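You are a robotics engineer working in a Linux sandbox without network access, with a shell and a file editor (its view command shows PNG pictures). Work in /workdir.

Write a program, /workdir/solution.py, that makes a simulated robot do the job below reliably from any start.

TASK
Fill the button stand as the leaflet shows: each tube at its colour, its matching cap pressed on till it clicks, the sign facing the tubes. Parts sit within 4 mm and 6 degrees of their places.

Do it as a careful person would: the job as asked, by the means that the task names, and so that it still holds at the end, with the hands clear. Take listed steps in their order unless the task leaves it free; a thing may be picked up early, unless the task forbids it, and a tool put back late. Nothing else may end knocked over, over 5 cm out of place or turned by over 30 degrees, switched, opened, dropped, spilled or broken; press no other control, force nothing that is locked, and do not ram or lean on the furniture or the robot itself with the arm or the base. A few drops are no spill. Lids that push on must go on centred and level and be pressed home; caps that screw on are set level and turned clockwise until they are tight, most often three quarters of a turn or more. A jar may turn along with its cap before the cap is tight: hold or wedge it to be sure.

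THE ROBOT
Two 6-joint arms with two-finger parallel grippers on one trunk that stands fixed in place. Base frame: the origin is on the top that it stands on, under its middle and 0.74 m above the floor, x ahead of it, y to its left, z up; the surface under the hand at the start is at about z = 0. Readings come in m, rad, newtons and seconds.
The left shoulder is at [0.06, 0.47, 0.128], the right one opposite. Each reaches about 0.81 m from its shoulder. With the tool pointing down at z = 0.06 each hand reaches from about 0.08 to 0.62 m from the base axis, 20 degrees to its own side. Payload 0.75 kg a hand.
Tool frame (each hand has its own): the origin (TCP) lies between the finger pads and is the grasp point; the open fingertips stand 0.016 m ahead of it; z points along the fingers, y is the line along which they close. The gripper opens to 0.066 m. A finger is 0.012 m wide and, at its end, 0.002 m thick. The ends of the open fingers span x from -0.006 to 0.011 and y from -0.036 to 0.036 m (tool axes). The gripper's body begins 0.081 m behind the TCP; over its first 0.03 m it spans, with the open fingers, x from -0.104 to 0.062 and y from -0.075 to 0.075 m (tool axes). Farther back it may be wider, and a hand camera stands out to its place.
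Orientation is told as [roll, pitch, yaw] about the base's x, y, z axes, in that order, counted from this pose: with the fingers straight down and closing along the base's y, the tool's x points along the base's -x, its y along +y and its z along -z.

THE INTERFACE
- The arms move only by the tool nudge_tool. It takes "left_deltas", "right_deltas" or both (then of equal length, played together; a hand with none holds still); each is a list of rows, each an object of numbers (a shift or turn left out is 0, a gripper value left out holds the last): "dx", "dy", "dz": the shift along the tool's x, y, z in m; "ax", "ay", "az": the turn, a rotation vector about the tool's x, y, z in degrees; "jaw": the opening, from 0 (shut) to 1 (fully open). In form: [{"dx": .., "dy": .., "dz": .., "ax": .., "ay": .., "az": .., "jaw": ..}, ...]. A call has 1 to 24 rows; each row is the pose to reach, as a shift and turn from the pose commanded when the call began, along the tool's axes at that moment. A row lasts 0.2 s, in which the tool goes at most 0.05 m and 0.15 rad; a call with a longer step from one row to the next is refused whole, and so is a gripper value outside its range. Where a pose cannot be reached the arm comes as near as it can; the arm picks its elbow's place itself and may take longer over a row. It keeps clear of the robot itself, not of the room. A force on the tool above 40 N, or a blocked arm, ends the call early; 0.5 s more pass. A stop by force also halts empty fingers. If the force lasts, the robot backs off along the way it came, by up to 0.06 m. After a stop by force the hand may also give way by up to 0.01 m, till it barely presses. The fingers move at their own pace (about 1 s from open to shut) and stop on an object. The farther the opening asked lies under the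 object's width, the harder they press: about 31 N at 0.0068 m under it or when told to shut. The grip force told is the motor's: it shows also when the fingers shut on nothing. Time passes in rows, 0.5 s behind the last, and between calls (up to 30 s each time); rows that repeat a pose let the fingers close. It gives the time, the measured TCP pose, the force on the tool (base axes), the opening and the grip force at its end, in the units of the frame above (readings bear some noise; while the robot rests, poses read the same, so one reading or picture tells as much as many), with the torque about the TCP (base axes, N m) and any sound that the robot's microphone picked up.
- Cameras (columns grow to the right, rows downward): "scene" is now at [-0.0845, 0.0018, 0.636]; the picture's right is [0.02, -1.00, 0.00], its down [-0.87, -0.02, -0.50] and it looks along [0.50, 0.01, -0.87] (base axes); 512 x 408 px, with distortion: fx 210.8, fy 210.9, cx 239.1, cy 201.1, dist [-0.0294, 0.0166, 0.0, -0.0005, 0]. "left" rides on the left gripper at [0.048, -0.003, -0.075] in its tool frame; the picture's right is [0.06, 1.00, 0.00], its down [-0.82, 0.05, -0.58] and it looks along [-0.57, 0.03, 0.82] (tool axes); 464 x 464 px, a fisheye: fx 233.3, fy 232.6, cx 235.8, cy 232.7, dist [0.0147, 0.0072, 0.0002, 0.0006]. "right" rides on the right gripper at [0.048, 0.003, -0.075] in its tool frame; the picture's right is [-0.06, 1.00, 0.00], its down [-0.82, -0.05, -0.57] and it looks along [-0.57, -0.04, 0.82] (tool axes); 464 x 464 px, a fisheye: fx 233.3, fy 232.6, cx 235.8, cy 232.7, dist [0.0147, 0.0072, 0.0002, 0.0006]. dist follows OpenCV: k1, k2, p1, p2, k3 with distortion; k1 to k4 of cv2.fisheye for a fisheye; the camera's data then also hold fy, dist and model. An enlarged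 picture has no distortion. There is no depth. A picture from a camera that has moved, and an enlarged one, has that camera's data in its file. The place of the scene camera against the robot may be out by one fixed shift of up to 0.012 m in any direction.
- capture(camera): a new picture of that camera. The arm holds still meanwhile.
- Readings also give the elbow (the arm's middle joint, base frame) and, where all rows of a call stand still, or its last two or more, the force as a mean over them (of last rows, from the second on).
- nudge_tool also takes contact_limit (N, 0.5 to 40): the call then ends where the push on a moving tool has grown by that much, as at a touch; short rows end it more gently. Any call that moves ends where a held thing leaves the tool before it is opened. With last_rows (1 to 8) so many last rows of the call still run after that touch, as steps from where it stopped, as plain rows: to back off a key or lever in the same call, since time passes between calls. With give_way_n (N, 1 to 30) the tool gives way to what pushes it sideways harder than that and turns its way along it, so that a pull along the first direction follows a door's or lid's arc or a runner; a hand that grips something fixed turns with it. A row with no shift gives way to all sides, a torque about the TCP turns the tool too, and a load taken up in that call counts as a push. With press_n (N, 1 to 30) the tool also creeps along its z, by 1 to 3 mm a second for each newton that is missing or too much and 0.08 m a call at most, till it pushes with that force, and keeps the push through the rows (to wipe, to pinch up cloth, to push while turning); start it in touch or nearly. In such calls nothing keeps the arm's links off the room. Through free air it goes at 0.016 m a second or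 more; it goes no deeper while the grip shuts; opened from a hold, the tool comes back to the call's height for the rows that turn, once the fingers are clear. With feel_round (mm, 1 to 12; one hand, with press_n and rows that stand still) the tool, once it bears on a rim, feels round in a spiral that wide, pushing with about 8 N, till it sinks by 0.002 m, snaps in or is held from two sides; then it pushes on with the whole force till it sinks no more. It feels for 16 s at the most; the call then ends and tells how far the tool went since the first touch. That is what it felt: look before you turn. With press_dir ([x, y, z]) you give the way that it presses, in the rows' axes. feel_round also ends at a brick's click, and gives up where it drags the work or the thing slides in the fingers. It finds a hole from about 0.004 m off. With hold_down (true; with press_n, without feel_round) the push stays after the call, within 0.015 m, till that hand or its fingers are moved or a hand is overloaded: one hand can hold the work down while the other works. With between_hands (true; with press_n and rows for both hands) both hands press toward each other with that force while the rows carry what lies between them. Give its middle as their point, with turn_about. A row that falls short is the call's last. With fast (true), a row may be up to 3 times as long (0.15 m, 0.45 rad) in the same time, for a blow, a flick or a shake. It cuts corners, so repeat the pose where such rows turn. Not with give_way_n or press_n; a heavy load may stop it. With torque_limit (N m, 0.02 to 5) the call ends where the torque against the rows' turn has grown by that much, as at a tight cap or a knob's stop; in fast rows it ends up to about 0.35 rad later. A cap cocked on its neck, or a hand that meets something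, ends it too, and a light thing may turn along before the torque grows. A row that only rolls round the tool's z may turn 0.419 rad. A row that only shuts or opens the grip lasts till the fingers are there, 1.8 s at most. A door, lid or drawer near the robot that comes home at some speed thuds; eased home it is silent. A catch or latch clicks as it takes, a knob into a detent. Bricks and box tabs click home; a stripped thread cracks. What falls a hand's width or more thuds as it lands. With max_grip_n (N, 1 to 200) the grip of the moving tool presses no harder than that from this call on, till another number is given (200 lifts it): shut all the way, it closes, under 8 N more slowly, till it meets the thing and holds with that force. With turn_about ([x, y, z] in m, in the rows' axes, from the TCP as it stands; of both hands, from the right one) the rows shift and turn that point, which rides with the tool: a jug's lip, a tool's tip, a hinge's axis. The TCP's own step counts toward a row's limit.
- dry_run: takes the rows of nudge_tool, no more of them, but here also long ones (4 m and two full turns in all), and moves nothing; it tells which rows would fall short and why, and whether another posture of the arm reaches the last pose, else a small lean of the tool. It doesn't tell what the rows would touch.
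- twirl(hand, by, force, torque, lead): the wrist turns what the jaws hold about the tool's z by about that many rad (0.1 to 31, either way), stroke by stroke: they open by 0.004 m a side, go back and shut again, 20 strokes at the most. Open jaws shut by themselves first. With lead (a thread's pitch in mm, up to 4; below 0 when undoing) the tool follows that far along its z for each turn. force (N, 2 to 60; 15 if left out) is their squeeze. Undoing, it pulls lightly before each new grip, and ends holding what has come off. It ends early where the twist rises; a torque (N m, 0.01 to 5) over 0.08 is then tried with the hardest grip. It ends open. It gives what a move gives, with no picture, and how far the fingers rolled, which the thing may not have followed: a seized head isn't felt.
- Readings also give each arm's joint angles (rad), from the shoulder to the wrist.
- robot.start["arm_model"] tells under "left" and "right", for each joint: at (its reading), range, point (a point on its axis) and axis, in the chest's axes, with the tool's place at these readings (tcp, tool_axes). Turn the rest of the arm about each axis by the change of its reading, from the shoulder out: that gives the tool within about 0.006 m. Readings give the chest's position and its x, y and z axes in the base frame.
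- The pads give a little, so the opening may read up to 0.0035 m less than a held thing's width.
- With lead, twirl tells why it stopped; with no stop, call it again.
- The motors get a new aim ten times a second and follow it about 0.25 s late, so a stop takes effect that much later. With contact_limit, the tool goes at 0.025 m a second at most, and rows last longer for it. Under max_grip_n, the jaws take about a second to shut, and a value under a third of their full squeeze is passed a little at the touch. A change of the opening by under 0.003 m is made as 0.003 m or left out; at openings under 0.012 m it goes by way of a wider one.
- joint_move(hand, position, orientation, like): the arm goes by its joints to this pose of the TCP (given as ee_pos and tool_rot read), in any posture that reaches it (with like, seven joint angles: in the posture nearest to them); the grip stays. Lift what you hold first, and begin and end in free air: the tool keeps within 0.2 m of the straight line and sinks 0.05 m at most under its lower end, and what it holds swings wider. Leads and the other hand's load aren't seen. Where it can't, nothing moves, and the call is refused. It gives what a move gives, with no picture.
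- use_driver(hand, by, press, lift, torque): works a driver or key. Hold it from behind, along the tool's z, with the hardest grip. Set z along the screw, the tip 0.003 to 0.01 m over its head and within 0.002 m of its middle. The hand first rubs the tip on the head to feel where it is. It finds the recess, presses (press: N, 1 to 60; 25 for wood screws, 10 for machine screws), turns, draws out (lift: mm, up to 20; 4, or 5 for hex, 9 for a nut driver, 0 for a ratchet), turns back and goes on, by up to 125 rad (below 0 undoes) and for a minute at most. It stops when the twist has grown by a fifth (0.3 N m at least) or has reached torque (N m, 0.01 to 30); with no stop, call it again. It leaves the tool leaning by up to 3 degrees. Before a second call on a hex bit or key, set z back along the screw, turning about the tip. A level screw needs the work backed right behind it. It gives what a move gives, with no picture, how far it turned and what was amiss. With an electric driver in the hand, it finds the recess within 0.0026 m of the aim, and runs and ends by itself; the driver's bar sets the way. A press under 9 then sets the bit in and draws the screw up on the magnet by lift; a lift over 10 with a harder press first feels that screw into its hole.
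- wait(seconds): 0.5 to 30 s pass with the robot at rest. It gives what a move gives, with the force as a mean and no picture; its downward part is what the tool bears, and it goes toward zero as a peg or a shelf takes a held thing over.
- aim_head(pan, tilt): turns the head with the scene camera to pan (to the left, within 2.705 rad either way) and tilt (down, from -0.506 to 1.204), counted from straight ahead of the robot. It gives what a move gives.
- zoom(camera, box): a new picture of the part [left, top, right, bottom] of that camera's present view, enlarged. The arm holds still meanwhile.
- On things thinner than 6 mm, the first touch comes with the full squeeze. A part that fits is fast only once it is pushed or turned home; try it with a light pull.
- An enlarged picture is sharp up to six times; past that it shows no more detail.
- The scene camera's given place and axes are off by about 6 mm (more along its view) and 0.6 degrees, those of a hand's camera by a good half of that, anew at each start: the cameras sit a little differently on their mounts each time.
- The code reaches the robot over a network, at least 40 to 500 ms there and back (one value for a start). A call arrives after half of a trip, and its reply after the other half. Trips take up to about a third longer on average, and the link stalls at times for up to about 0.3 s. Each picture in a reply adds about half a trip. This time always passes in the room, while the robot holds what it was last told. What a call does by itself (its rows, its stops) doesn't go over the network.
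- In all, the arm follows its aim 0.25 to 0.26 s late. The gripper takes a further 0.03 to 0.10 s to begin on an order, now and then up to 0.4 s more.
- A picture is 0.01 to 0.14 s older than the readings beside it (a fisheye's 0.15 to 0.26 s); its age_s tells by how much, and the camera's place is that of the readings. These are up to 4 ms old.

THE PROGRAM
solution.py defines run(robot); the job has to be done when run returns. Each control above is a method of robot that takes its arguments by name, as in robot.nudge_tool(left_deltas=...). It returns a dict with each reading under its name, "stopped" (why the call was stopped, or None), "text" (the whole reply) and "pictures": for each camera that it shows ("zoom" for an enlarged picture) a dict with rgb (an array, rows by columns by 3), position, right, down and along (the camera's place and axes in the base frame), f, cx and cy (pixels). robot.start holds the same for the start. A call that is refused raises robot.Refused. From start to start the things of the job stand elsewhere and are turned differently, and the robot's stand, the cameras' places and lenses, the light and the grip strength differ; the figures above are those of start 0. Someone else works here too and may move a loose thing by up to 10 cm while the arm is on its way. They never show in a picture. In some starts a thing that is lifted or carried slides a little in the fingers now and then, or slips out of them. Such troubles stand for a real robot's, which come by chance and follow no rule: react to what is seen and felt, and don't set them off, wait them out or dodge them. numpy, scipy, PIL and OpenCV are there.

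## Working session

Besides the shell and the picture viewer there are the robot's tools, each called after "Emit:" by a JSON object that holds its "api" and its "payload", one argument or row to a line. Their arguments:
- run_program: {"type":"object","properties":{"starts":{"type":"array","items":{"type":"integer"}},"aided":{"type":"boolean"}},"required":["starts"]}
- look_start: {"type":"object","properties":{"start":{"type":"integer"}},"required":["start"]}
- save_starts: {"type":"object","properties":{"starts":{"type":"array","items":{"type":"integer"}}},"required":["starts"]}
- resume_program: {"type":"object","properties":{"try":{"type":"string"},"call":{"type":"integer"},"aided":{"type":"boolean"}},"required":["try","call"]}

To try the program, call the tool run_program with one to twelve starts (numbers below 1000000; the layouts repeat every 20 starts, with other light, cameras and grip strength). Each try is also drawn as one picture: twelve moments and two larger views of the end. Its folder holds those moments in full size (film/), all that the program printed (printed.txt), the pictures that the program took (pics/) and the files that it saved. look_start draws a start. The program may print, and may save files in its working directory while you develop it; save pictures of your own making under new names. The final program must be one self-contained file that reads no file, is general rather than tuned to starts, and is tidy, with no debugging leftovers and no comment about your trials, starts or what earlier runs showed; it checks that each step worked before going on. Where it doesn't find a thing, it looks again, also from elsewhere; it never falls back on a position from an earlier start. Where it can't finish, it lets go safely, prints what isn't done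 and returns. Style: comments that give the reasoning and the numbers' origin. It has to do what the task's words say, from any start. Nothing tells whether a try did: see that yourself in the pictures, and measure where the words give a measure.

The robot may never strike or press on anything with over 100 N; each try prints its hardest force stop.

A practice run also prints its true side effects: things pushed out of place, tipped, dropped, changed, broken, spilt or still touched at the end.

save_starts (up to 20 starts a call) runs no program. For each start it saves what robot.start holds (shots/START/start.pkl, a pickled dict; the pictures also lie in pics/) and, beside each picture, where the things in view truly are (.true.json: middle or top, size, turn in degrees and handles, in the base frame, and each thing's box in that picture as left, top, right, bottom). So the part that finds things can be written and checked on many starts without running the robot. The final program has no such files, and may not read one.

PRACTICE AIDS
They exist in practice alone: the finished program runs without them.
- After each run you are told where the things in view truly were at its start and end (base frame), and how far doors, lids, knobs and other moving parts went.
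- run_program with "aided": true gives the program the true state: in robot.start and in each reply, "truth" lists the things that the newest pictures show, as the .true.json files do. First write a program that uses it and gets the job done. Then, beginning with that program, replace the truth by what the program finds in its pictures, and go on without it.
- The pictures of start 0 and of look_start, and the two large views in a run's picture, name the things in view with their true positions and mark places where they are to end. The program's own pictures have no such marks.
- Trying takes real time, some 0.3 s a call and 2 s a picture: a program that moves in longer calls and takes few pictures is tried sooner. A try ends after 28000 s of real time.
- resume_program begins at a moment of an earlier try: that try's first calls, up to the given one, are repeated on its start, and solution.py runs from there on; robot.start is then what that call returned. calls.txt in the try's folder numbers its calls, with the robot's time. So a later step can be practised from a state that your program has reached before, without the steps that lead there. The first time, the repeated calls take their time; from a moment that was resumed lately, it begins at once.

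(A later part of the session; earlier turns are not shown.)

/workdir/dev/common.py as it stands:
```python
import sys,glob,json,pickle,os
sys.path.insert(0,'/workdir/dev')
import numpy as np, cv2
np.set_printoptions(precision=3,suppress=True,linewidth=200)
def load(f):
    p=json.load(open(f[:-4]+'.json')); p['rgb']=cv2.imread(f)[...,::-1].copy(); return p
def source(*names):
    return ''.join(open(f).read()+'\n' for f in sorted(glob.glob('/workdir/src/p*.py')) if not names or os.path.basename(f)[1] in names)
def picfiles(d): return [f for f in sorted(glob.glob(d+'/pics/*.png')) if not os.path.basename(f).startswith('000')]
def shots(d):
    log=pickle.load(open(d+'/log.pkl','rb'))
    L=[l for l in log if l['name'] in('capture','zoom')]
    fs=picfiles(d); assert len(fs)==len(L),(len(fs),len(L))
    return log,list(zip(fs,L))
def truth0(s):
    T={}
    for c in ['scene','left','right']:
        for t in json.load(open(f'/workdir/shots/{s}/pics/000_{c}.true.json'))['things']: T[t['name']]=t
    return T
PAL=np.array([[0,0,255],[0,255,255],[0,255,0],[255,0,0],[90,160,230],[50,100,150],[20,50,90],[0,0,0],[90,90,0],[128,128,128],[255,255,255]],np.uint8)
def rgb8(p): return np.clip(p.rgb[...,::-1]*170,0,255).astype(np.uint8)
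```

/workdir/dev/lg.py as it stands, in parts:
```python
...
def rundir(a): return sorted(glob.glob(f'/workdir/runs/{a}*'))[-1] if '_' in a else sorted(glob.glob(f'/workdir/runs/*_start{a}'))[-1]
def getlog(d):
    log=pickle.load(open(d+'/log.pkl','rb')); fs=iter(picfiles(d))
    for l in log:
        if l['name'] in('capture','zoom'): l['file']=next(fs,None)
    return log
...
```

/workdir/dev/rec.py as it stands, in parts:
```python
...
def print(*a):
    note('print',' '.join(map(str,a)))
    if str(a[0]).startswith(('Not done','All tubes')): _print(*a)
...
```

Emit:
{"api": "run_program", "payload": {
  "starts": [20,21,22,23,24,25,26,27,28,29],
  "aided": true
}}

```text
start 20: the program ran to its end; ended at 1060 s after 562 calls; force stops 0; side effects: none; picture: runs/012_start20/film.png
truly, at the start (base frame, m): button stand middle [0.374, -0.044, 0.02], turned 59.0 degrees; red button tube middle [0.272, 0.271, 0.045], turned 178.0 degrees; yellow button tube middle [0.259, 0.212, 0.045], turned 80.0 degrees; green button tube middle [0.174, 0.058, 0.045], turned 1.0 degrees; blue button tube middle [0.431, 0.181, 0.045], turned -19.0 degrees; buttons sign middle [0.453, -0.293, 0.085], turned -95.0 degrees; red button cap middle [0.355, -0.302, 0.01], turned -96.0 degrees; yellow button cap middle [0.221, -0.192, 0.01], turned -1.0 degrees; green button cap middle [0.253, -0.277, 0.01], turned -143.0 degrees; blue button cap middle [0.113, -0.202, 0.01], turned 154.0 degrees; sign holder middle [0.453, -0.293, 0.015], turned -95.0 degrees; leaflet middle [0.632, 0.091, 0.133], turned -88.0 degrees
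truly, at the end (base frame, m): button stand middle [0.374, -0.044, 0.02], turned 59.0 degrees; red button tube middle [0.34, -0.126, 0.059], turned 103.0 degrees; yellow button tube middle [0.37, -0.076, 0.059], turned 37.0 degrees; green button tube middle [0.194, 0.045, 0.045], turned -37.0 degrees; blue button tube middle [0.428, 0.025, 0.059], turned -20.0 degrees; buttons sign middle [0.453, -0.294, 0.085], turned -95.0 degrees; red button cap middle [0.34, -0.126, 0.1], turned -142.0 degrees; yellow button cap middle [0.221, -0.192, 0.01], turned -1.0 degrees; green button cap middle [0.253, -0.277, 0.01], turned -143.0 degrees; blue button cap middle [0.113, -0.202, 0.01], turned 154.0 degrees; orange sieve middle [0.26, 0.508, 0.012], turned -65.0 degrees; purple sieve middle [0.385, 0.508, 0.012], turned 35.0 degrees; catch pan middle [0.26, 0.638, 0.012], turned -90.0 degrees; green sieve middle [0.385, 0.638, 0.012], turned -15.0 degrees; sign holder middle [0.453, -0.293, 0.015], turned -95.0 degrees; bead funnel middle [0.495, 0.66, 0.035], turned -90.0 degrees
Not done: green tube, yellow cap, green cap, blue cap, sign

start 21: the program ran to its end; ended at 726 s after 391 calls; force stops 0; side effects: none; picture: runs/012_start21/film.png
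truly, at the start (base frame, m): button stand middle [0.278, 0.047, 0.02], turned 171.0 degrees; red button tube middle [0.405, 0.305, 0.045], turned -159.0 degrees; yellow button tube middle [0.324, 0.302, 0.045], turned -139.0 degrees; green button tube middle [0.19, 0.182, 0.045], turned -180.0 degrees; blue button tube middle [0.361, 0.233, 0.045], turned -19.0 degrees; buttons sign middle [0.346, -0.249, 0.085], turned -93.0 degrees; red button cap middle [0.28, -0.124, 0.01], turned -35.0 degrees; yellow button cap middle [0.096, -0.189, 0.01], turned -132.0 degrees; green button cap middle [0.232, -0.207, 0.01], turned 127.0 degrees; blue button cap middle [0.234, -0.318, 0.01], turned 19.0 degrees; leaflet middle [0.563, 0.043, 0.133], turned -94.0 degrees; sign holder middle [0.346, -0.249, 0.015], turned -93.0 degrees; purple sieve middle [0.335, 0.608, 0.012], turned 35.0 degrees
truly, at the end (base frame, m): button stand middle [0.278, 0.047, 0.02], turned 171.0 degrees; red button tube middle [0.366, 0.046, 0.059], turned -178.0 degrees; yellow button tube middle [0.308, 0.054, 0.059], turned -163.0 degrees; green button tube middle [0.251, 0.063, 0.059], turned -176.0 degrees; blue button tube middle [0.194, 0.072, 0.059], turned -45.0 degrees; buttons sign middle [0.272, 0.012, 0.094], turned 171.0 degrees; red button cap middle [0.366, 0.046, 0.1], turned -29.0 degrees; yellow button cap middle [0.308, 0.054, 0.1], turned -96.0 degrees; green button cap middle [0.251, 0.063, 0.1], turned 149.0 degrees; blue button cap middle [0.194, 0.072, 0.1], turned -22.0 degrees; purple sieve middle [0.335, 0.608, 0.012], turned 35.0 degrees; orange sieve middle [0.21, 0.608, 0.012], turned -65.0 degrees; sign holder middle [0.341, -0.249, 0.015], turned -94.0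 degrees; green sieve middle [0.335, 0.738, 0.012], turned -15.0 degrees; catch pan middle [0.21, 0.738, 0.012], turned -90.0 degrees; bead funnel middle [0.445, 0.76, 0.035], turned -90.0 degrees
All tubes, caps and the sign are in place.

start 22: the program ran to its end; ended at 678 s after 401 calls; force stops 0; side effects: none; picture: runs/012_start22/film.png
truly, at the start (base frame, m): button stand middle [0.255, 0.022, 0.02], turned -21.0 degrees; red button tube middle [0.411, 0.355, 0.045], turned 113.0 degrees; yellow button tube middle [0.406, 0.283, 0.045], turned 52.0 degrees; green button tube middle [0.209, 0.207, 0.045], turned -143.0 degrees; blue button tube middle [0.272, 0.222, 0.045], turned -81.0 degrees; buttons sign middle [0.39, -0.273, 0.085], turned -91.0 degrees; red button cap middle [0.275, -0.153, 0.01], turned 97.0 degrees; yellow button cap middle [0.134, -0.119, 0.01], turned 170.0 degrees; green button cap middle [0.216, -0.189, 0.01], turned -91.0 degrees; blue button cap middle [0.201, -0.257, 0.01], turned 63.0 degrees; leaflet middle [0.566, 0.004, 0.133], turned -85.0 degrees; sign holder middle [0.39, -0.273, 0.015], turned -91.0 degrees
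truly, at the end (base frame, m): button stand middle [0.255, 0.022, 0.02], turned -21.0 degrees; red button tube middle [0.17, 0.042, 0.059], turned 78.0 degrees; yellow button tube middle [0.224, 0.022, 0.059], turned 32.0 degrees; green button tube middle [0.278, 0.001, 0.059], turned -163.0 degrees; blue button tube middle [0.332, -0.019, 0.059], turned -86.0 degrees; buttons sign middle [0.268, 0.058, 0.094], turned -21.0 degrees; red button cap middle [0.17, 0.042, 0.1], turned 151.0 degrees; yellow button cap middle [0.224, 0.022, 0.1], turned -151.0 degrees; green button cap middle [0.278, 0.001, 0.1], turned -38.0 degrees; blue button cap middle [0.332, -0.019, 0.1], turned 11.0 degrees; purple sieve middle [0.335, 0.558, 0.012], turned 35.0 degrees; orange sieve middle [0.21, 0.558, 0.012], turned -65.0 degrees; sign holder middle [0.383, -0.273, 0.015], turned -91.0 degrees; green sieve middle [0.335, 0.688, 0.012], turned -15.0 degrees; catch pan middle [0.21, 0.688, 0.012], turned -90.0 degrees; bead funnel middle [0.445, 0.71, 0.035], turned -90.0 degrees
All tubes, caps and the sign are in place.

start 23: the program ran to its end; ended at 797 s after 445 calls; force stops 0; side effects: none; picture: runs/012_start23/film.png
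truly, at the start (base frame, m): button stand middle [0.397, 0.043, 0.02], turned 2.0 degrees; red button tube middle [0.438, 0.226, 0.045], turned -106.0 degrees; yellow button tube middle [0.384, 0.37, 0.045], turned 138.0 degrees; green button tube middle [0.282, 0.178, 0.045], turned 44.0 degrees; blue button tube middle [0.285, 0.262, 0.045], turned 141.0 degrees; buttons sign middle [0.479, -0.209, 0.085], turned -81.0 degrees; red button cap middle [0.301, -0.121, 0.01], turned 64.0 degrees; yellow button cap middle [0.222, -0.014, 0.01], turned 156.0 degrees; green button cap middle [0.27, -0.285, 0.01], turned -113.0 degrees; blue button cap middle [0.105, -0.133, 0.01], turned 168.0 degrees; sign holder middle [0.479, -0.209, 0.015], turned -81.0 degrees; leaflet middle [0.643, 0.114, 0.133], turned -92.0 degrees; purple sieve middle [0.385, 0.558, 0.012], turned 35.0 degrees; orange sieve middle [0.26, 0.558, 0.012], turned -65.0 degrees
truly, at the end (base frame, m): button stand middle [0.397, 0.043, 0.02], turned 2.0 degrees; red button tube middle [0.311, 0.027, 0.059], turned -133.0 degrees; yellow button tube middle [0.368, 0.03, 0.059], turned 125.0 degrees; green button tube middle [0.427, 0.032, 0.059], turned 75.0 degrees; blue button tube middle [0.484, 0.035, 0.059], turned 118.0 degrees; buttons sign middle [0.479, -0.209, 0.085], turned -81.0 degrees; red button cap middle [0.311, 0.027, 0.1], turned 52.0 degrees; yellow button cap middle [0.368, 0.03, 0.1], turned 129.0 degrees; green button cap middle [0.427, 0.032, 0.1], turned -156.0 degrees; blue button cap middle [0.484, 0.035, 0.1], turned -102.0 degrees; sign holder middle [0.479, -0.209, 0.015], turned -81.0 degrees; leaflet middle [0.643, 0.114, 0.133], turned -92.0 degrees
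Not done: sign

start 24: the program ran to its end; ended at 803 s after 457 calls; force stops 0; side effects: none; picture: runs/012_start24/film.png
truly, at the start (base frame, m): button stand middle [0.4, -0.065, 0.02], turned 15.0 degrees; red button tube middle [0.286, 0.284, 0.045], turned 56.0 degrees; yellow button tube middle [0.358, 0.252, 0.045], turned -144.0 degrees; green button tube middle [0.173, 0.13, 0.045], turned -43.0 degrees; blue button tube middle [0.306, 0.17, 0.045], turned 95.0 degrees; buttons sign middle [0.452, -0.361, 0.085], turned -65.0 degrees; red button cap middle [0.349, -0.214, 0.01], turned 104.0 degrees; yellow button cap middle [0.143, -0.113, 0.01], turned 96.0 degrees; green button cap middle [0.317, -0.287, 0.01], turned 28.0 degrees; blue button cap middle [0.25, -0.279, 0.01], turned 119.0 degrees; sign holder middle [0.452, -0.361, 0.015], turned -65.0 degrees; leaflet middle [0.658, 0.043, 0.133], turned -91.0 degrees; purple sieve middle [0.385, 0.458, 0.012], turned 35.0 degrees; orange sieve middle [0.26, 0.458, 0.012], turned -65.0 degrees
truly, at the end (base frame, m): button stand middle [0.4, -0.065, 0.02], turned 15.0 degrees; red button tube middle [0.319, -0.099, 0.059], turned 71.0 degrees; yellow button tube middle [0.376, -0.084, 0.059], turned 142.0 degrees; green button tube middle [0.431, -0.069, 0.059], turned -88.0 degrees; blue button tube middle [0.487, -0.054, 0.059], turned 37.0 degrees; buttons sign middle [0.39, -0.025, 0.094], turned 15.0 degrees; red button cap middle [0.319, -0.099, 0.1], turned 135.0 degrees; yellow button cap middle [0.143, -0.113, 0.01], turned 96.0 degrees; green button cap middle [0.431, -0.069, 0.1], turned 90.0 degrees; blue button cap middle [0.487, -0.054,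 0.1], turned 165.0 degrees; orange sieve middle [0.26, 0.458, 0.012], turned -65.0 degrees; purple sieve middle [0.385, 0.458, 0.012], turned 35.0 degrees; catch pan middle [0.26, 0.588, 0.012], turned -90.0 degrees; sign holder middle [0.45, -0.362, 0.015], turned -66.0 degrees; green sieve middle [0.385, 0.588, 0.012], turned -15.0 degrees; bead funnel middle [0.495, 0.61, 0.035], turned -90.0 degrees
Not done: yellow cap, sign

start 25: the program ran to its end; ended at 788 s after 454 calls; force stops 0; side effects: none; picture: runs/012_start25/film.png
truly, at the start (base frame, m): button stand middle [0.373, 0.026, 0.02], turned 13.0 degrees; red button tube middle [0.312, 0.306, 0.045], turned -133.0 degrees; yellow button tube middle [0.384, 0.295, 0.045], turned 89.0 degrees; green button tube middle [0.299, 0.217, 0.045], turned -4.0 degrees; blue button tube middle [0.442, 0.17, 0.045], turned -175.0 degrees; buttons sign middle [0.48, -0.265, 0.085], turned -89.0 degrees; red button cap middle [0.305, -0.103, 0.01], turned -55.0 degrees; yellow button cap middle [0.121, -0.078, 0.01], turned 152.0 degrees; green button cap middle [0.212, -0.282, 0.01], turned -91.0 degrees; blue button cap middle [0.305, -0.181, 0.01], turned 21.0 degrees; sign holder middle [0.48, -0.265, 0.015], turned -89.0 degrees; leaflet middle [0.638, 0.072, 0.133], turned -94.0 degrees
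truly, at the end (base frame, m): button stand middle [0.373, 0.026, 0.02], turned 13.0 degrees; red button tube middle [0.291, -0.005, 0.059], turned -163.0 degrees; yellow button tube middle [0.348, 0.008, 0.059], turned 103.0 degrees; green button tube middle [0.404, 0.02, 0.059], turned 20.0 degrees; blue button tube middle [0.503, 0.148, 0.016], turned 55.0 degrees; buttons sign middle [0.364, 0.063, 0.094], turned 13.0 degrees; red button cap middle [0.291, -0.005, 0.1], turned -86.0 degrees; yellow button cap middle [0.348, 0.008, 0.1], turned 149.0 degrees; green button cap middle [0.404, 0.02, 0.1], turned -169.0 degrees; blue button cap middle [0.305, -0.181, 0.01], turned 21.0 degrees; orange sieve middle [0.26, 0.558, 0.012], turned -65.0 degrees; purple sieve middle [0.385, 0.558, 0.012], turned 35.0 degrees; catch pan middle [0.26, 0.688, 0.012], turned -90.0 degrees; sign holder middle [0.48, -0.265, 0.015], turned -89.0 degrees; green sieve middle [0.385, 0.688, 0.012], turned -15.0 degrees; bead funnel middle [0.495, 0.71, 0.035], turned -90.0 degrees
Not done: blue tube, blue cap

start 26: the program ran to its end; ended at 1125 s after 773 calls; force stops 0; side effects: none; picture: runs/012_start26/film.png
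truly, at the start (base frame, m): button stand middle [0.389, -0.051, 0.02], turned -56.0 degrees; red button tube middle [0.433, 0.172, 0.045], turned 100.0 degrees; yellow button tube middle [0.337, 0.295, 0.045], turned 126.0 degrees; green button tube middle [0.367, 0.199, 0.045], turned -40.0 degrees; blue button tube middle [0.289, 0.115, 0.045], turned -85.0 degrees; buttons sign middle [0.445, -0.327, 0.085], turned -90.0 degrees; red button cap middle [0.353, -0.242, 0.01], turned 91.0 degrees; yellow button cap middle [0.193, -0.201, 0.01], turned -93.0 degrees; green button cap middle [0.318, -0.321, 0.01], turned 106.0 degrees; blue button cap middle [0.203, -0.295, 0.01], turned -27.0 degrees; sign holder middle [0.445, -0.327, 0.015], turned -90.0 degrees; leaflet middle [0.634, -0.1, 0.133], turned -93.0 degrees; purple sieve middle [0.385, 0.458, 0.012], turned 35.0 degrees; orange sieve middle [0.26, 0.458, 0.012], turned -65.0 degrees
truly, at the end (base frame, m): button stand middle [0.388, -0.049, 0.02], turned -55.0 degrees; red button tube middle [0.328, 0.015, 0.059], turned 91.0 degrees; yellow button tube middle [0.362, -0.032, 0.059], turned 131.0 degrees; green button tube middle [0.395, -0.08, 0.059], turned -65.0 degrees; blue button tube middle [0.429, -0.127, 0.059], turned -66.0 degrees; buttons sign middle [0.417, -0.022, 0.1], turned -55.0 degrees; red button cap middle [0.328, 0.015, 0.1], turned -174.0 degrees; yellow button cap middle [0.362, -0.032, 0.1], turned -56.0 degrees; green button cap middle [0.395, -0.08, 0.1], turned 171.0 degrees; blue button cap middle [0.429, -0.127, 0.1], turned 7.0 degrees; orange sieve middle [0.26, 0.458, 0.012], turned -65.0 degrees; purple sieve middle [0.385, 0.458, 0.012], turned 35.0 degrees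; catch pan middle [0.26, 0.588, 0.012], turned -90.0 degrees; green sieve middle [0.385, 0.588, 0.012], turned -15.0 degrees; sign holder middle [0.44, -0.327, 0.015], turned -91.0 degrees; bead funnel middle [0.495, 0.61, 0.035], turned -90.0 degrees
Not done: sign

start 27: the program ran to its end; ended at 812 s after 386 calls; force stops 0; side effects: none; picture: runs/012_start27/film.png
truly, at the start (base frame, m): button stand middle [0.318, -0.006, 0.02], turned 10.0 degrees; red button tube middle [0.282, 0.301, 0.045], turned -11.0 degrees; yellow button tube middle [0.416, 0.229, 0.045], turned 76.0 degrees; green button tube middle [0.073, 0.081, 0.045], turned -174.0 degrees; blue button tube middle [0.259, 0.139, 0.045], turned -102.0 degrees; buttons sign middle [0.425, -0.269, 0.085], turned -108.0 degrees; red button cap middle [0.304, -0.125, 0.01], turned 4.0 degrees; yellow button cap middle [0.07, -0.141, 0.01], turned 158.0 degrees; green button cap middle [0.208, -0.325, 0.01], turned -57.0 degrees; blue button cap middle [0.157, -0.184, 0.01], turned -99.0 degrees; leaflet middle [0.598, 0.153, 0.133], turned -88.0 degrees; sign holder middle [0.425, -0.269, 0.015], turned -108.0 degrees
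truly, at the end (base frame, m): button stand middle [0.318, -0.006, 0.02], turned 10.0 degrees; red button tube middle [0.234, -0.033, 0.059], turned -31.0 degrees; yellow button tube middle [0.291, -0.022, 0.059], turned 84.0 degrees; green button tube middle [0.349, -0.013, 0.059], turned -148.0 degrees; blue button tube middle [0.405, -0.003, 0.059], turned -62.0 degrees; buttons sign middle [0.311, 0.032, 0.094], turned 10.0 degrees; red button cap middle [0.234, -0.033, 0.1], turned -13.0 degrees; yellow button cap middle [0.291, -0.022, 0.1], turned 93.0 degrees; green button cap middle [0.349, -0.013, 0.1], turned -136.0 degrees; blue button cap middle [0.405, -0.003, 0.1], turned -75.0 degrees; purple sieve middle [0.335, 0.558, 0.012], turned 35.0 degrees; orange sieve middle [0.21, 0.558, 0.012], turned -65.0 degrees; sign holder middle [0.423, -0.269, 0.015], turned -108.0 degrees; green sieve middle [0.335, 0.688, 0.012], turned -15.0 degrees; catch pan middle [0.21, 0.688, 0.012], turned -90.0 degrees; bead funnel middle [0.445, 0.71, 0.035], turned -90.0 degrees
All tubes, caps and the sign are in place.

start 28: the program ran to its end; ended at 1008 s after 570 calls; force stops 0; side effects: none; picture: runs/012_start28/film.png
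truly, at the start (base frame, m): button stand middle [0.274, -0.001, 0.02], turned -15.0 degrees; red button tube middle [0.331, 0.146, 0.045], turned 171.0 degrees; yellow button tube middle [0.368, 0.301, 0.045], turned 10.0 degrees; green button tube middle [0.234, 0.181, 0.045], turned -18.0 degrees; blue button tube middle [0.379, 0.211, 0.045], turned -37.0 degrees; buttons sign middle [0.516, -0.256, 0.085], turned -60.0 degrees; red button cap middle [0.316, -0.172, 0.01], turned -39.0 degrees; yellow button cap middle [0.168, -0.162, 0.01], turned 120.0 degrees; green button cap middle [0.355, -0.284, 0.01], turned 38.0 degrees; blue button cap middle [0.196, -0.336, 0.01], turned 12.0 degrees; sign holder middle [0.516, -0.256, 0.015], turned -60.0 degrees; leaflet middle [0.563, 0.15, 0.133], turned -88.0 degrees
truly, at the end (base frame, m): button stand middle [0.274, -0.001, 0.02], turned -15.0 degrees; red button tube middle [0.186, 0.009, 0.059], turned 125.0 degrees; yellow button tube middle [0.242, -0.006, 0.059], turned -5.0 degrees; green button tube middle [0.299, -0.02, 0.059], turned -3.0 degrees; blue button tube middle [0.355, -0.034, 0.059], turned -22.0 degrees; buttons sign middle [0.283, 0.037, 0.094], turned -15.0 degrees; red button cap middle [0.186, 0.009, 0.1], turned -38.0 degrees; yellow button cap middle [0.242, -0.006, 0.1], turned 158.0 degrees; green button cap middle [0.299, -0.02, 0.1], turned 39.0 degrees; blue button cap middle [0.355, -0.034, 0.1], turned 88.0 degrees; orange sieve middle [0.26, 0.558, 0.012], turned -65.0 degrees; purple sieve middle [0.385, 0.558, 0.012], turned 35.0 degrees; catch pan middle [0.26, 0.688, 0.012], turned -90.0 degrees; green sieve middle [0.385, 0.688, 0.012], turned -15.0 degrees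; sign holder middle [0.513, -0.257, 0.015], turned -60.0 degrees; bead funnel middle [0.495, 0.71, 0.035], turned -90.0 degrees
All tubes, caps and the sign are in place.

start 29: the program ran to its end; ended at 741 s after 419 calls; force stops 0; side effects: none; picture: runs/012_start29/film.png
truly, at the start (base frame, m): button stand middle [0.33, 0.014, 0.02], turned 43.0 degrees; red button tube middle [0.201, 0.323, 0.045], turned 79.0 degrees; yellow button tube middle [0.341, 0.378, 0.045], turned -104.0 degrees; green button tube middle [0.142, 0.238, 0.045], turned -133.0 degrees; blue button tube middle [0.379, 0.305, 0.045], turned 13.0 degrees; buttons sign middle [0.432, -0.289, 0.085], turned -90.0 degrees; red button cap middle [0.319, -0.185, 0.01], turned -112.0 degrees; yellow button cap middle [0.123, -0.15, 0.01], turned 43.0 degrees; green button cap middle [0.351, -0.287, 0.01], turned 9.0 degrees; blue button cap middle [0.247, -0.306, 0.01], turned -76.0 degrees; sign holder middle [0.432, -0.289, 0.015], turned -90.0 degrees; leaflet middle [0.627, 0.043, 0.133], turned -85.0 degrees; purple sieve middle [0.385, 0.558, 0.012], turned 35.0 degrees; orange sieve middle [0.26, 0.558, 0.012], turned -65.0 degrees
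truly, at the end (base frame, m): button stand middle [0.33, 0.014, 0.02], turned 43.0 degrees; red button tube middle [0.274, -0.055, 0.059], turned 123.0 degrees; yellow button tube middle [0.317, -0.015, 0.059], turned -165.0 degrees; green button tube middle [0.359, 0.024, 0.059], turned -135.0 degrees; blue button tube middle [0.402, 0.064, 0.059], turned -49.0 degrees; buttons sign middle [0.303, 0.044, 0.094], turned 43.0 degrees; red button cap middle [0.274, -0.055, 0.1], turned -100.0 degrees; yellow button cap middle [0.317, -0.015, 0.1], turned 25.0 degrees; green button cap middle [0.359, 0.024, 0.1], turned 67.0 degrees; blue button cap middle [0.127, -0.08, 0.01], turned 87.0 degrees; orange sieve middle [0.26, 0.558, 0.012], turned -65.0 degrees; purple sieve middle [0.385, 0.558, 0.012], turned 35.0 degrees; sign holder middle [0.432, -0.289, 0.015], turned -91.0 degrees; catch pan middle [0.26, 0.688, 0.012], turned -90.0 degrees; green sieve middle [0.385, 0.688, 0.012], turned -15.0 degrees; bead funnel middle [0.495, 0.71, 0.035], turned -90.0 degrees
Not done: blue cap
```

```bash
cd /workdir/dev && python3 sm.py 012 | awk '{k=$0; sub(/^ +[0-9]+/,"",k); if(k==p){n++} else {if(n)print "       (x" n+1 ")"; n=0; print}; p=k}' | cut -c1-170
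```

```text
012_start20 562 snaps 1  tube[1.4 1.2 213.0 1.3] t0 cap[1.4 163.1 196.7 255.5] t0 sign[-173.6 -234.7 -9.0] t0 
     133:green tube: it isn't seen in its hole
     169:green tube: it met the hole's rim
       (x3)
     204:green tube: it doesn't go into its hole
     222:green tube: not seen in the fingers
     223:green tube: it met the hole's rim
     226:green tube: not seen in the fingers
       (x2)
     230:green tube: it met the hole's rim
     233:green tube: not seen in the fingers
       (x3)
     241:green tube: it met the hole's rim
     243:green tube: it doesn't go into its hole
     264:green tube: it met the hole's rim
       (x3)
     305:green tube: it doesn't go into its hole
     327:green tube: not seen in the fingers
     329:green tube: it met the hole's rim
       (x3)
     365:green tube: it doesn't go into its hole
     373:green tube: not seen in the fingers
       (x3)
     381:green tube: it met the hole's rim
     384:green tube: not seen in the fingers
       (x3)
     393:green tube: it met the hole's rim
     396:green tube: not seen in the fingers
       (x3)
     405:green tube: it met the hole's rim
     407:green tube: it doesn't go into its hole
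     415:green tube: not seen in the fingers
       (x3)
     425:green tube: it met the hole's rim
     428:green tube: not seen in the fingers
       (x2)
     435:green tube: it met the hole's rim
     438:green tube: not seen in the fingers
       (x2)
     445:green tube: it met the hole's rim
     447:green tube: it doesn't go into its hole
     449:green tube: not seen in the fingers
     522:yellow cap: the stand doesn't show
       (x7)
     536:blue cap: the stand doesn't show
       (x7)
     550:sign: the stand doesn't show
       (x7)
     562:Not done: green tube, yellow cap, green cap, blue cap, sign
012_start21 391 snaps 4  tube[0.8 0.6 0.5 0.5] t0 cap[0.8 0.7 0.5 0.6] t0 sign[0.5 -2.7 0.0] t2 
     88:green tube: the green tube left the fingers
     158:blue tube: it met the hole's rim
     200:red cap: it isn't between the fingers
012_start22 401 snaps 4  tube[0.5 0.9 0.6 1.4] t0 cap[0.6 0.9 0.7 1.4] t0 sign[-0.8 0.1 0.0] t0 
     144:blue tube: it isn't seen in its hole
     265:blue cap: it isn't where it was
012_start23 445 snaps 4  tube[1.1 0.4 0.6 1.0] t0 cap[1.1 0.5 0.7 1.1] t0 sign[73.2 -292.9 -9.0] t0 
     158:red cap: the red cap left the fingers
     293:sign: it isn't between the fingers
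       (x5)
     443:sign: the left arm was stopped: stopped in row 7 (left hand): the arm was blocked; the commanded pose is now the measured one
     444:sign: the left arm was stopped: stopped in row 6 (left hand): the arm was blocked; the commanded pose is now the measured one
     445:left arm: the left arm was stopped: stopped in row 6 (left hand): the arm was blocked; the commanded pose is now the measured one
     445:Not done: sign
012_start24 457 snaps 3  tube[0.1 0.9 0.1 0.2] t0 cap[0.3 198.1 0.3 0.3] t0 sign[0.7 3.0 0.0] t3 
     52:red tube: it isn't seen in its hole
     150:green tube: it isn't between the fingers
     264:yellow cap: the stand doesn't show
       (x7)
     305:blue cap: the stand doesn't show
     330:blue cap: it met the tube's rim
       (x2)
     444:sign: it isn't seen down in its slot
     447:sign: the stand doesn't show
       (x6)
     457:Not done: yellow cap, sign
012_start25 454 snaps 3  tube[0.3 0.6 0.8 129.2] t90 cap[0.4 0.7 0.9 197.8] t0 sign[-0.4 -0.1 0.0] t0 
     86:green tube: not seen in the fingers
       (x3)
     116:blue tube: the blue tube left the fingers
     145:blue tube: no camera shows it
       (x6)
     454:Not done: blue tube, blue cap
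012_start26 773 snaps 4  tube[0.5 0.5 0.4 0.9] t0 cap[0.6 0.6 0.5 1.0] t0 sign[-5.5 1.0 6.0] t5 
     135:green tube: it isn't seen in its hole
     160:blue tube: it isn't between the fingers
       (x2)
     280:yellow cap: it didn't click
     443:sign: it isn't seen down in its slot
     464:sign: it isn't between the fingers
       (x3)
     568:sign: it isn't seen down in its slot
       (x3)
     773:Not done: sign
012_start27 386 snaps 4  tube[0.4 1.0 0.4 0.8] t0 cap[0.5 1.0 0.5 0.9] t0 sign[-0.3 0.4 0.0] t0 
     300:sign: the left hand doesn't see the stand where it was
       (x4)
012_start28 570 snaps 4  tube[1.3 1.3 0.1 1.1] t0 cap[1.3 1.3 0.3 1.2] t0 sign[-1.1 0.8 0.0] t0 
     198:yellow cap: it didn't click
     214:yellow cap: it isn't between the fingers
     265:green cap: not seen in the fingers
     490:sign: it doesn't go into its slot
012_start29 419 snaps 3  tube[1.0 0.4 1.1 0.6] t0 cap[1.1 0.5 1.1 174.6] t0 sign[0.7 2.2 0.0] t2 
     255:blue cap: the right hand doesn't see the stand where it was
       (x7)
     419:Not done: blue cap
```

```bash
cd /workdir/dev && python3 lg.py 21 84-90 'green tube' | cut -c1-250; python3 lg.py 23 155-160 'red cap' | cut -c1-250; python3 lg.py 25 112-118 'blue tube' | cut -c1-250; python3 lg.py 25 76-92 'green tube' | cut -c1-200; python3 - <<'E'
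import sys; sys.argv=['x']
from lg import *
print(getlog(rundir('25'))[115]['stopped'])
print([t for t in getlog(rundir('25'))[118]['truth'] if 'blue button tube' in t['name']])
E
```

```text
84 grasp capt l | green tube [-1.0 -2.1 -1.8][0.2 0.0 0.0] 138/0.85 <greube [190 182 45] t0>
85 grasp>lower nudg l n13 p[200.2 182.8 70.6] F[0.3 -0.3 1.6] o53.6 contact=6 <greube [190 182 45] t0>
86 grasp capt l | green tube [-0.3 0.7 1.7][0.5 0.6 -0.0] 110/0.67 <greube [190 182 45] t0>
87 grasp>jaws nudg l n1 p[199.9 182.7 69.9] F[0.7 -0.4 3.1] o30.4 <greube [191 181 45] t0>
88  nudg l n9 p[197.2 187.3 111.7] F[0.6 0.3 -2.4] o0.0 STOP stopped in row 9 (.. the held thing left the  || green tube: the green tube left the fingers <greube [187 188 45] t0>
89 survey>park>travel nudg l n15 p[276.6 440.0 262.2] F[-0.4 -0.7 -1.2] o66.1 <greube [187 188 45] t0>
90 survey>survey capt s <greube [187 188 45] t0>
155 grasp>jaws nudg r n1 p[286.1 -118.3 18.8] F[-1.4 -0.5 5.1] o36.7 <redcap [301 -122 10] t0>
156  nudg r n8 p[283.1 -122.9 45.0] F[0.1 -0.7 -1.3] o36.7 <redcap [298 -127 36] t2>
157  nudg r n2 p[285.8 -119.4 58.4] F[0.2 0.2 -1.1] o36.7 <redcap [301 -123 50] t0>
158 deliver>travel nudg r n11 p[288.3 -42.8 152.4] F[-0.7 1.0 -1.0] o0.0 STOP stopped in row 6 (.. the held thing left the  || red cap: the red cap left the fingers <redcap [214 -161 10] t0>
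159 survey>park>travel nudg r n20 p[278.3 -440.7 265.7] F[1.7 0.5 0.3] o66.1 <redcap [214 -161 10] t0>
160 survey>survey capt s <redcap [214 -161 10] t0>
112 grasp capt l | blue tube [-1.1 0.7 1.6][0.7 0.3 -0.0] 103/0.63 <bluube [442 170 45] t0>
113 grasp>jaws nudg l n1 p[443.0 161.1 72.3] F[-0.7 1.1 2.5] o30.6 <bluube [441 170 45] t0>
114  nudg l n9 p[438.7 164.5 106.7] F[0.9 0.0 -2.4] o31.0 <bluube [436 174 80] t2>
115  nudg l n5 p[443.7 159.9 124.6] F[0.3 -1.1 -2.4] o30.4 <bluube [442 168 84] t1>
116 deliver>travel nudg l n9 p[459.0 112.3 163.0] F[-0.1 0.7 0.2] o0.0 STOP stopped in row 4 (.. the held thing left the  || blue tube: the blue tube left the fingers <bluube [503 148 16] t90>
117 survey>park>travel nudg l n19 p[279.5 442.3 267.0] F[2.0 -1.4 1.6] o66.0 <bluube [503 148 16] t90>
118 survey>survey capt s <bluube [503 148 16] t90>
76 grasp>settle nudg l n8 p[302.3 207.3 126.2] F[0.5 -0.4 1.3] o54.0 <greube [299 217 45] t0>
77 grasp>settle nudg l n9 p[299.9 209.9 123.0] F[0.6 0.1 1.1] o54.0 <greube [299 217 45] t0>
78 grasp>settle nudg l n9 p[301.3 209.0 125.9] F[0.4 0.1 1.6] o54.0 <greube [299 217 45] t0>
79 grasp capt l | green tube [-2.1 -1.6 -1.0][0.3 0.2 -0.0] 104/0.64 <greube [299 217 45] t0>
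80 grasp>lower nudg l n13 p[300.8 208.5 73.6] F[-0.5 -0.4 1.3] o54.0 contact=6 <greube [299 217 45] t0>
81 grasp capt l | green tube [-0.4 -0.2 1.1][0.4 0.5 0.0] 105/0.64 <greube [299 217 45] t0>
82 grasp>jaws nudg l n1 p[300.4 208.3 71.9] F[0.5 0.3 2.8] o30.6 <greube [299 216 45] t0>
83  nudg l n9 p[297.9 211.6 113.6] F[-0.1 0.3 -2.1] o30.6 <greube [295 220 87] t2>
84  nudg l n2 p[300.2 209.6 123.2] F[0.1 -0.4 -1.8] o30.6 <greube [298 218 96] t0>
85 deliver>travel nudg l n12 p[407.0 13.6 205.0] F[-2.2 4.7 -2.3] o30.6 <greube [406 20 179] t2>
86 deliver>put_tube>sight capt l | stand [0.1 -0.4 -0.2][-0.0 -0.2 0.1] 249/0.73 | green tube [0.4 -0.3 2.0][-0.0 -1.2 0.0] 100/0.61 | green tube [0.4 -0.3 2.0][-0.0 -1.2 0.0] 101/0.62 || green tube: 
87 deliver>put_tube>hover>settle nudg l n20 p[409.0 12.9 125.2] F[1.1 -2.6 0.8] o30.6 <greube [408 20 98] t1>
88 deliver>put_tube>hover>settle nudg l n9 p[406.7 14.1 117.0] F[3.8 -4.1 0.8] o30.6 <greube [405 21 90] t1>
89 deliver>put_tube>hover>settle nudg l n10 p[407.2 14.9 119.3] F[3.9 -5.0 -0.8] o30.6 <greube [406 22 93] t1>
90 deliver>put_tube>hover>settle nudg l n10 p[407.3 14.4 127.3] F[2.8 -3.6 -0.1] o30.6 <greube [406 22 101] t1>
91 deliver>put_tube>hover>sight capt l | stand [-0.3 0.6 0.2][0.0 -0.0 -0.1] 184/0.53 | green tube [0.4 -0.3 1.9][-0.1 -1.1 0.0] 128/0.79 | green tube [-1.4 0.8 2.7][0.7 0.7 -0.0] 79/0.48 || green tub
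92 deliver>put_tube>hover>settle nudg l n8 p[406.8 14.7 124.1] F[2.3 -3.8 0.7] o30.6 <greube [405 21 98] t1>
stopped in row 4 (left hand): the held thing left the tool; the commanded pose is now the measured one
[{'name': 'blue button tube', 'centre': [0.503, 0.148, 0.016], 'size': [0.032, 0.032, 0.09], 'yaw': 55.0, 'tilt': 90, 'foot_top_z': [-0.006, 0.038]}]
```

```bash
cd /workdir/dev && python3 lg.py 20 118-134 'green tube' | cut -c1-260; python3 lg.py 20 140-170 'green tube' | grep -v settle | cut -c1-260;  python3 dr.py 20 126,133,167 1.3
```

```text
118 grasp capt r | green tube [-0.5 -1.2 1.8][-0.8 -0.0 0.0] 99/0.61 <greube [174 58 45] t0>
119 grasp>jaws nudg r n1 p[178.3 55.3 71.3] F[-0.6 -3.1 1.4] o30.4 <greube [175 57 45] t0>
120  nudg r n9 p[178.5 52.3 105.9] F[0.2 0.2 -2.6] o30.4 <greube [175 53 80] t2>
121  nudg r n5 p[179.3 55.1 123.4] F[-0.5 1.1 -2.3] o30.4 <greube [176 57 97] t0>
122 deliver>travel nudg r n12 p[401.5 -27.7 206.2] F[-2.8 -3.8 -1.9] o30.4 <greube [398 -21 182] t3>
123 deliver>put_tube>sight capt r | stand [-0.2 0.7 -0.2][-0.2 -0.1 0.1] 219/0.67 | green tube [1.0 2.6 2.5][2.1 -0.2 0.0] 95/0.58 <greube [398 -21 182] t3>
124 deliver>put_tube>hover>settle nudg r n21 p[403.4 -27.0 123.3] F[0.8 0.5 0.6] o30.4 <greube [400 -23 98] t0>
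125 deliver>put_tube>hover>settle nudg r n9 p[401.3 -29.0 120.4] F[-0.2 1.3 1.0] o30.4 <greube [398 -25 96] t1>
126 deliver>put_tube>hover>settle nudg r n9 p[401.8 -29.2 121.1] F[0.5 0.6 0.7] o30.4 <greube [398 -25 96] t1>
127 deliver>put_tube>hover>sight capt r | stand [-0.8 -0.3 -0.0][0.1 0.1 0.0] 164/0.49 | green tube [-0.2 -0.6 0.2][-0.4 0.3 -0.0] 104/0.64 <greube [398 -25 96] t1>
128 deliver>put_tube>lower nudg r n19 p[403.9 -28.0 84.0] F[-0.3 0.1 2.3] o30.4 contact=8 STOP stopped in row 17 .. the force on the tool ch <greube [400 -24 59] t1>
129 deliver>put_tube>lower nudg r n7 p[403.2 -29.4 84.3] F[-1.0 -2.1 -1.5] o30.4 contact=8 STOP stopped in row 6 (.. the force on the tool ch <greube [399 -26 59] t1>
130 deliver>put_tube>let_go>jaws nudg r n1 p[403.0 -29.1 84.3] F[-1.0 -1.8 0.3] o43.4 <greube [399 -26 59] t0>
131 deliver>put_tube>let_go nudg r n9 p[403.9 -29.4 123.5] F[0.2 1.2 -1.0] o43.4 <greube [399 -26 59] t0>
132 deliver>put_tube>let_go nudg r n2 p[403.5 -30.2 136.7] F[0.9 0.7 -1.6] o43.4 <greube [399 -26 59] t0>
133 deliver>put_tube>check capt r | stand [-0.5 0.3 0.1][-0.0 0.0 -0.1] 217/0.64 | green tube [0.3 -1.0 -0.2][-2.2 -0.3 0.0] 101/0.62 || green tube is off by [-1.5 -4.2 -0.1] 2.2 || green tube: it isn't seen in its hole <greube [399 -26 59] t0>
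134 survey>park>travel nudg r n21 p[280.5 -443.5 270.0] F[1.4 -0.2 1.0] o66.1 <greube [399 -26 59] t0>
140 approach>travel nudg r n21 p[401.8 -35.6 132.8] F[-2.9 -2.8 -0.8] o54.0 <greube [399 -26 59] t0>
141 check capt r | stand [-0.5 1.2 0.5][0.0 -0.3 0.2] 231/0.67 | green tube [-1.7 0.7 -0.1][0.6 3.4 -0.0] 86/0.53 || green tube is off by [-4.4 -5.2  0. ] 3.4 <greube [399 -26 59] t0>
142 grasp capt r | green tube [-0.5 -0.0 -0.1][0.2 0.2 0.0] 92/0.56 <greube [399 -26 59] t0>
145 grasp capt r | green tube [0.1 -0.1 0.7][-0.4 0.4 -0.0] 86/0.53 <greube [399 -26 59] t0>
146 grasp>lower nudg r n12 p[401.7 -30.0 91.2] F[0.1 0.2 1.2] o54.0 contact=6 <greube [399 -26 59] t0>
147 grasp capt r | green tube [0.5 -0.2 -0.4][0.2 -0.1 0.0] 76/0.47 <greube [399 -26 59] t0>
148 grasp>jaws nudg r n1 p[401.7 -30.4 88.7] F[-0.3 -0.5 3.3] o30.6 <greube [399 -26 59] t0>
149  nudg r n9 p[401.2 -33.4 121.7] F[0.9 0.8 -2.7] o30.6 <greube [398 -29 92] t1>
150  nudg r n5 p[401.9 -30.7 140.8] F[1.1 1.5 -1.3] o30.6 <greube [399 -25 111] t3>
151 deliver>travel nudg r n5 p[405.4 -31.0 198.1] F[0.3 -0.2 -2.6] o30.6 <greube [404 -24 168] t6>
152 deliver>put_tube>sight capt r | stand [0.3 0.3 -0.2][-0.0 -0.0 -0.0] 220/0.66 | green tube [-1.2 0.5 3.6][0.8 1.0 0.0] 56/0.34 <greube [404 -24 168] t7>
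157 deliver>put_tube>hover>sight capt r | stand [-0.5 -0.1 0.0][0.1 0.1 -0.0] 164/0.51 | green tube [-1.4 0.0 0.5][-0.3 -3.0 0.0] 50/0.31 <greube [404 -23 92] t7>
160 deliver>put_tube>hover>sight capt r | stand [-0.1 0.1 -0.1][0.0 0.0 0.0] 157/0.48 | green tube [-1.0 0.2 0.3][0.1 -0.6 0.0] 61/0.37 <greube [403 -22 90] t5>
162 deliver>put_tube>hover>sight capt r | stand [0.2 0.0 0.0][-0.0 0.0 -0.1] 161/0.49 | green tube [-1.1 0.4 0.8][-0.2 0.1 -0.0] 65/0.40 <greube [404 -22 93] t4>
167 deliver>put_tube>hover>sight capt r | stand [-0.2 0.1 0.0][0.1 0.0 0.0] 156/0.48 | green tube [-0.5 0.1 0.4][-0.0 -0.1 -0.0] 68/0.42 <greube [406 -21 93] t4>
168 deliver>put_tube>lower nudg r n19 p[408.4 -26.1 114.9] F[-0.3 -0.2 1.6] o30.6 contact=8 STOP stopped in row 7 (.. the force on the tool ch <greube [407 -21 85] t3>
169 deliver>put_tube>lower nudg r n16 p[409.6 -25.8 114.9] F[0.8 0.2 2.2] o30.6 contact=8 STOP stopped in row 7 (.. the force on the tool ch || green tube: it met the hole's rim <greube [408 -21 85] t3>
170 deliver>put_tube nudg r n6 p[407.4 -29.1 135.9] F[-1.0 -0.7 -2.0] o30.6 <greube [405 -25 106] t1>Traceback (most recent call last):
  File "/workdir/dev/dr.py", line 30, in <module>
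    ims=[draw(log[int(n)-1],log,sc,len(sys.argv)>5) for n in sys.argv[2].split(',')]
         ~~~~^^^^^^^^^^^^^^^^^^^^^^^^^^^^^^^^^^^^^^
  File "/workdir/dev/dr.py", line 20, in draw
    im=overlay(picture(l,log),[] if plain else [(thing_of(n[1]['thing']),n[1]['C']) for n in l['notes'] if n[0]=='fit'],sc)
               ~~~~~~~^^^^^^^
  File "/workdir/dev/dr.py", line 11, in picture
    return Picture(load(l['file']),w)
                        ~^^^^^^^^
KeyError: 'file'
```

View /workdir/view/a.png

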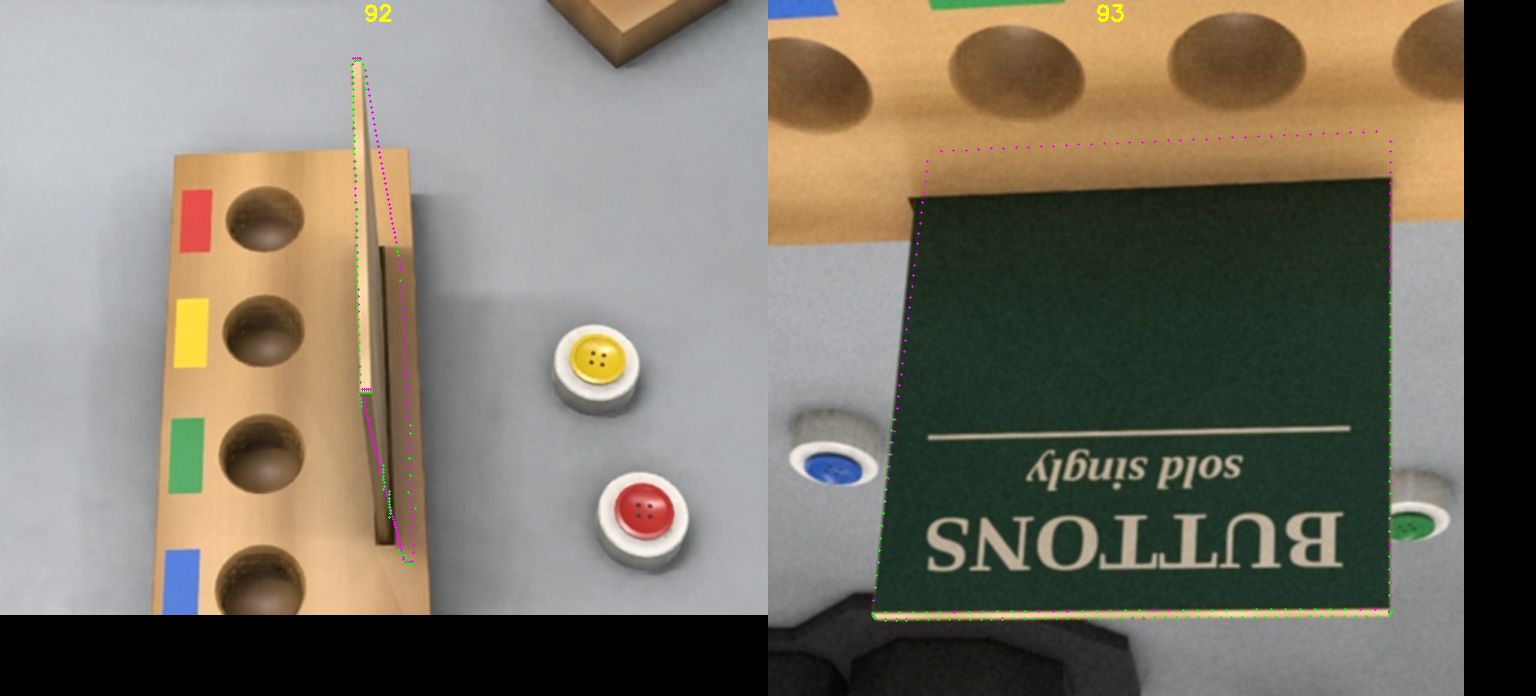

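```bash
cd /workdir/dev && python3 dr.py 20 127,152,167 1.8 60 && python3 lg.py 20 203-232 'green tube' | grep -v settle | cut -c1-260
```

```text
203 deliver>put_tube nudg r n6 p[415.9 -21.1 132.3] F[0.2 -0.7 -3.1] o30.4 <greube [416 -15 102] t4>
204 deliver>put_tube nudg r n2 p[417.0 -19.6 143.8] F[0.3 1.3 -2.8] o30.4 || green tube: it doesn't go into its hole <greube [417 -13 114] t5>
205 survey>park>travel nudg r n23 p[356.8 -432.8 288.2] F[2.1 0.6 1.1] o30.4 <greube [359 -424 259] t7>
206 survey>survey capt s <greube [359 -424 259] t7>
207 survey>survey zoom s | stand [-4.8 3.1 0.0][-0.0 -0.0 -3.2] 245/0.62 <greube [359 -424 259] t7>
208 survey>survey zoom s <greube [359 -424 259] t7>
209 survey>survey zoom s <greube [359 -424 259] t7>
210 survey>survey zoom s | sign [-0.7 5.7 -4.2][-0.1 0.3 -4.1] 153/0.58 <greube [358 -424 258] t7>
211 deliver>travel nudg r n20 p[420.7 -28.6 187.3] F[-3.9 -4.2 -3.0] o30.4 <greube [421 -23 157] t5>
212 deliver>put_tube>sight capt r | stand [-0.3 -0.3 -0.1][0.1 -0.2 0.2] 211/0.75 | green tube [-1.3 0.3 1.5][-0.1 0.5 -0.0] 51/0.31 <greube [421 -23 157] t5>
217 deliver>put_tube>hover>sight capt r | stand [-0.7 -0.4 0.1][0.1 0.0 -0.0] 140/0.48 | green tube [4.3 -1.0 -0.8][-0.3 -0.2 0.1] 39/0.24 | green tube [-8.1 1.5 3.5][-0.2 0.7 -0.2] 42/0.26 <greube [419 -20 86] t5>
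222 deliver>put_tube>hover>sight capt r | stand [0.0 0.1 -0.1][0.0 0.0 0.0] 139/0.51 | green tube [-4.4 0.4 1.4][-0.7 0.7 -0.1] 51/0.31 | green tube [-4.4 0.4 1.4][-0.7 0.8 -0.1] 47/0.29 || green tube: not seen in the fingers <greube [425 -17 85] t1>
223 deliver>put_tube>lower nudg r n19 p[428.2 -21.2 115.3] F[-0.8 -0.9 0.1] o30.4 contact=8 STOP stopped in row 7 (.. the force on the tool ch || green tube: it met the hole's rim <greube [427 -16 85] t1>
224 deliver>put_tube nudg r n6 p[428.0 -23.3 132.4] F[0.2 -0.3 -1.9] o30.4 <greube [426 -18 102] t2>
225 deliver>put_tube nudg r n2 p[427.8 -20.8 143.8] F[1.3 1.4 -1.4] o30.4 <greube [426 -15 114] t1>
226 deliver>put_tube>sight capt r | stand [-0.0 0.3 -0.1][-0.0 -0.1 0.1] 165/0.64 | green tube [-4.1 0.1 0.9][-0.0 1.7 -0.0] 39/0.24 | green tube [-2.5 -0.1 -1.1][-0.3 5.1 -0.1] 46/0.28 || green tube: not seen in the fingers <greube [426 -15 114] t1>
229 deliver>put_tube>hover>sight capt r | stand [-0.3 -0.3 0.0][0.1 0.0 -0.1] 136/0.50 | green tube [-4.6 0.4 1.0][-0.5 1.1 -0.1] 46/0.28 | green tube [-3.8 0.1 -0.2][0.2 3.8 -0.1] 45/0.28 || green tube: not seen in the fingers <greube [424 -18 86] t2>
230 deliver>put_tube>lower nudg r n19 p[429.2 -19.5 115.3] F[0.5 1.0 2.0] o30.4 contact=8 STOP stopped in row 7 (.. the force on the tool ch || green tube: it met the hole's rim <greube [428 -14 85] t1>
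231 deliver>put_tube nudg r n6 p[427.8 -21.8 132.3] F[-0.3 0.0 -2.7] o30.4 <greube [425 -17 102] t3>
232 deliver>put_tube nudg r n2 p[430.7 -20.0 144.7] F[2.4 1.3 -0.5] o30.4 <greube [429 -14 115] t1>
```

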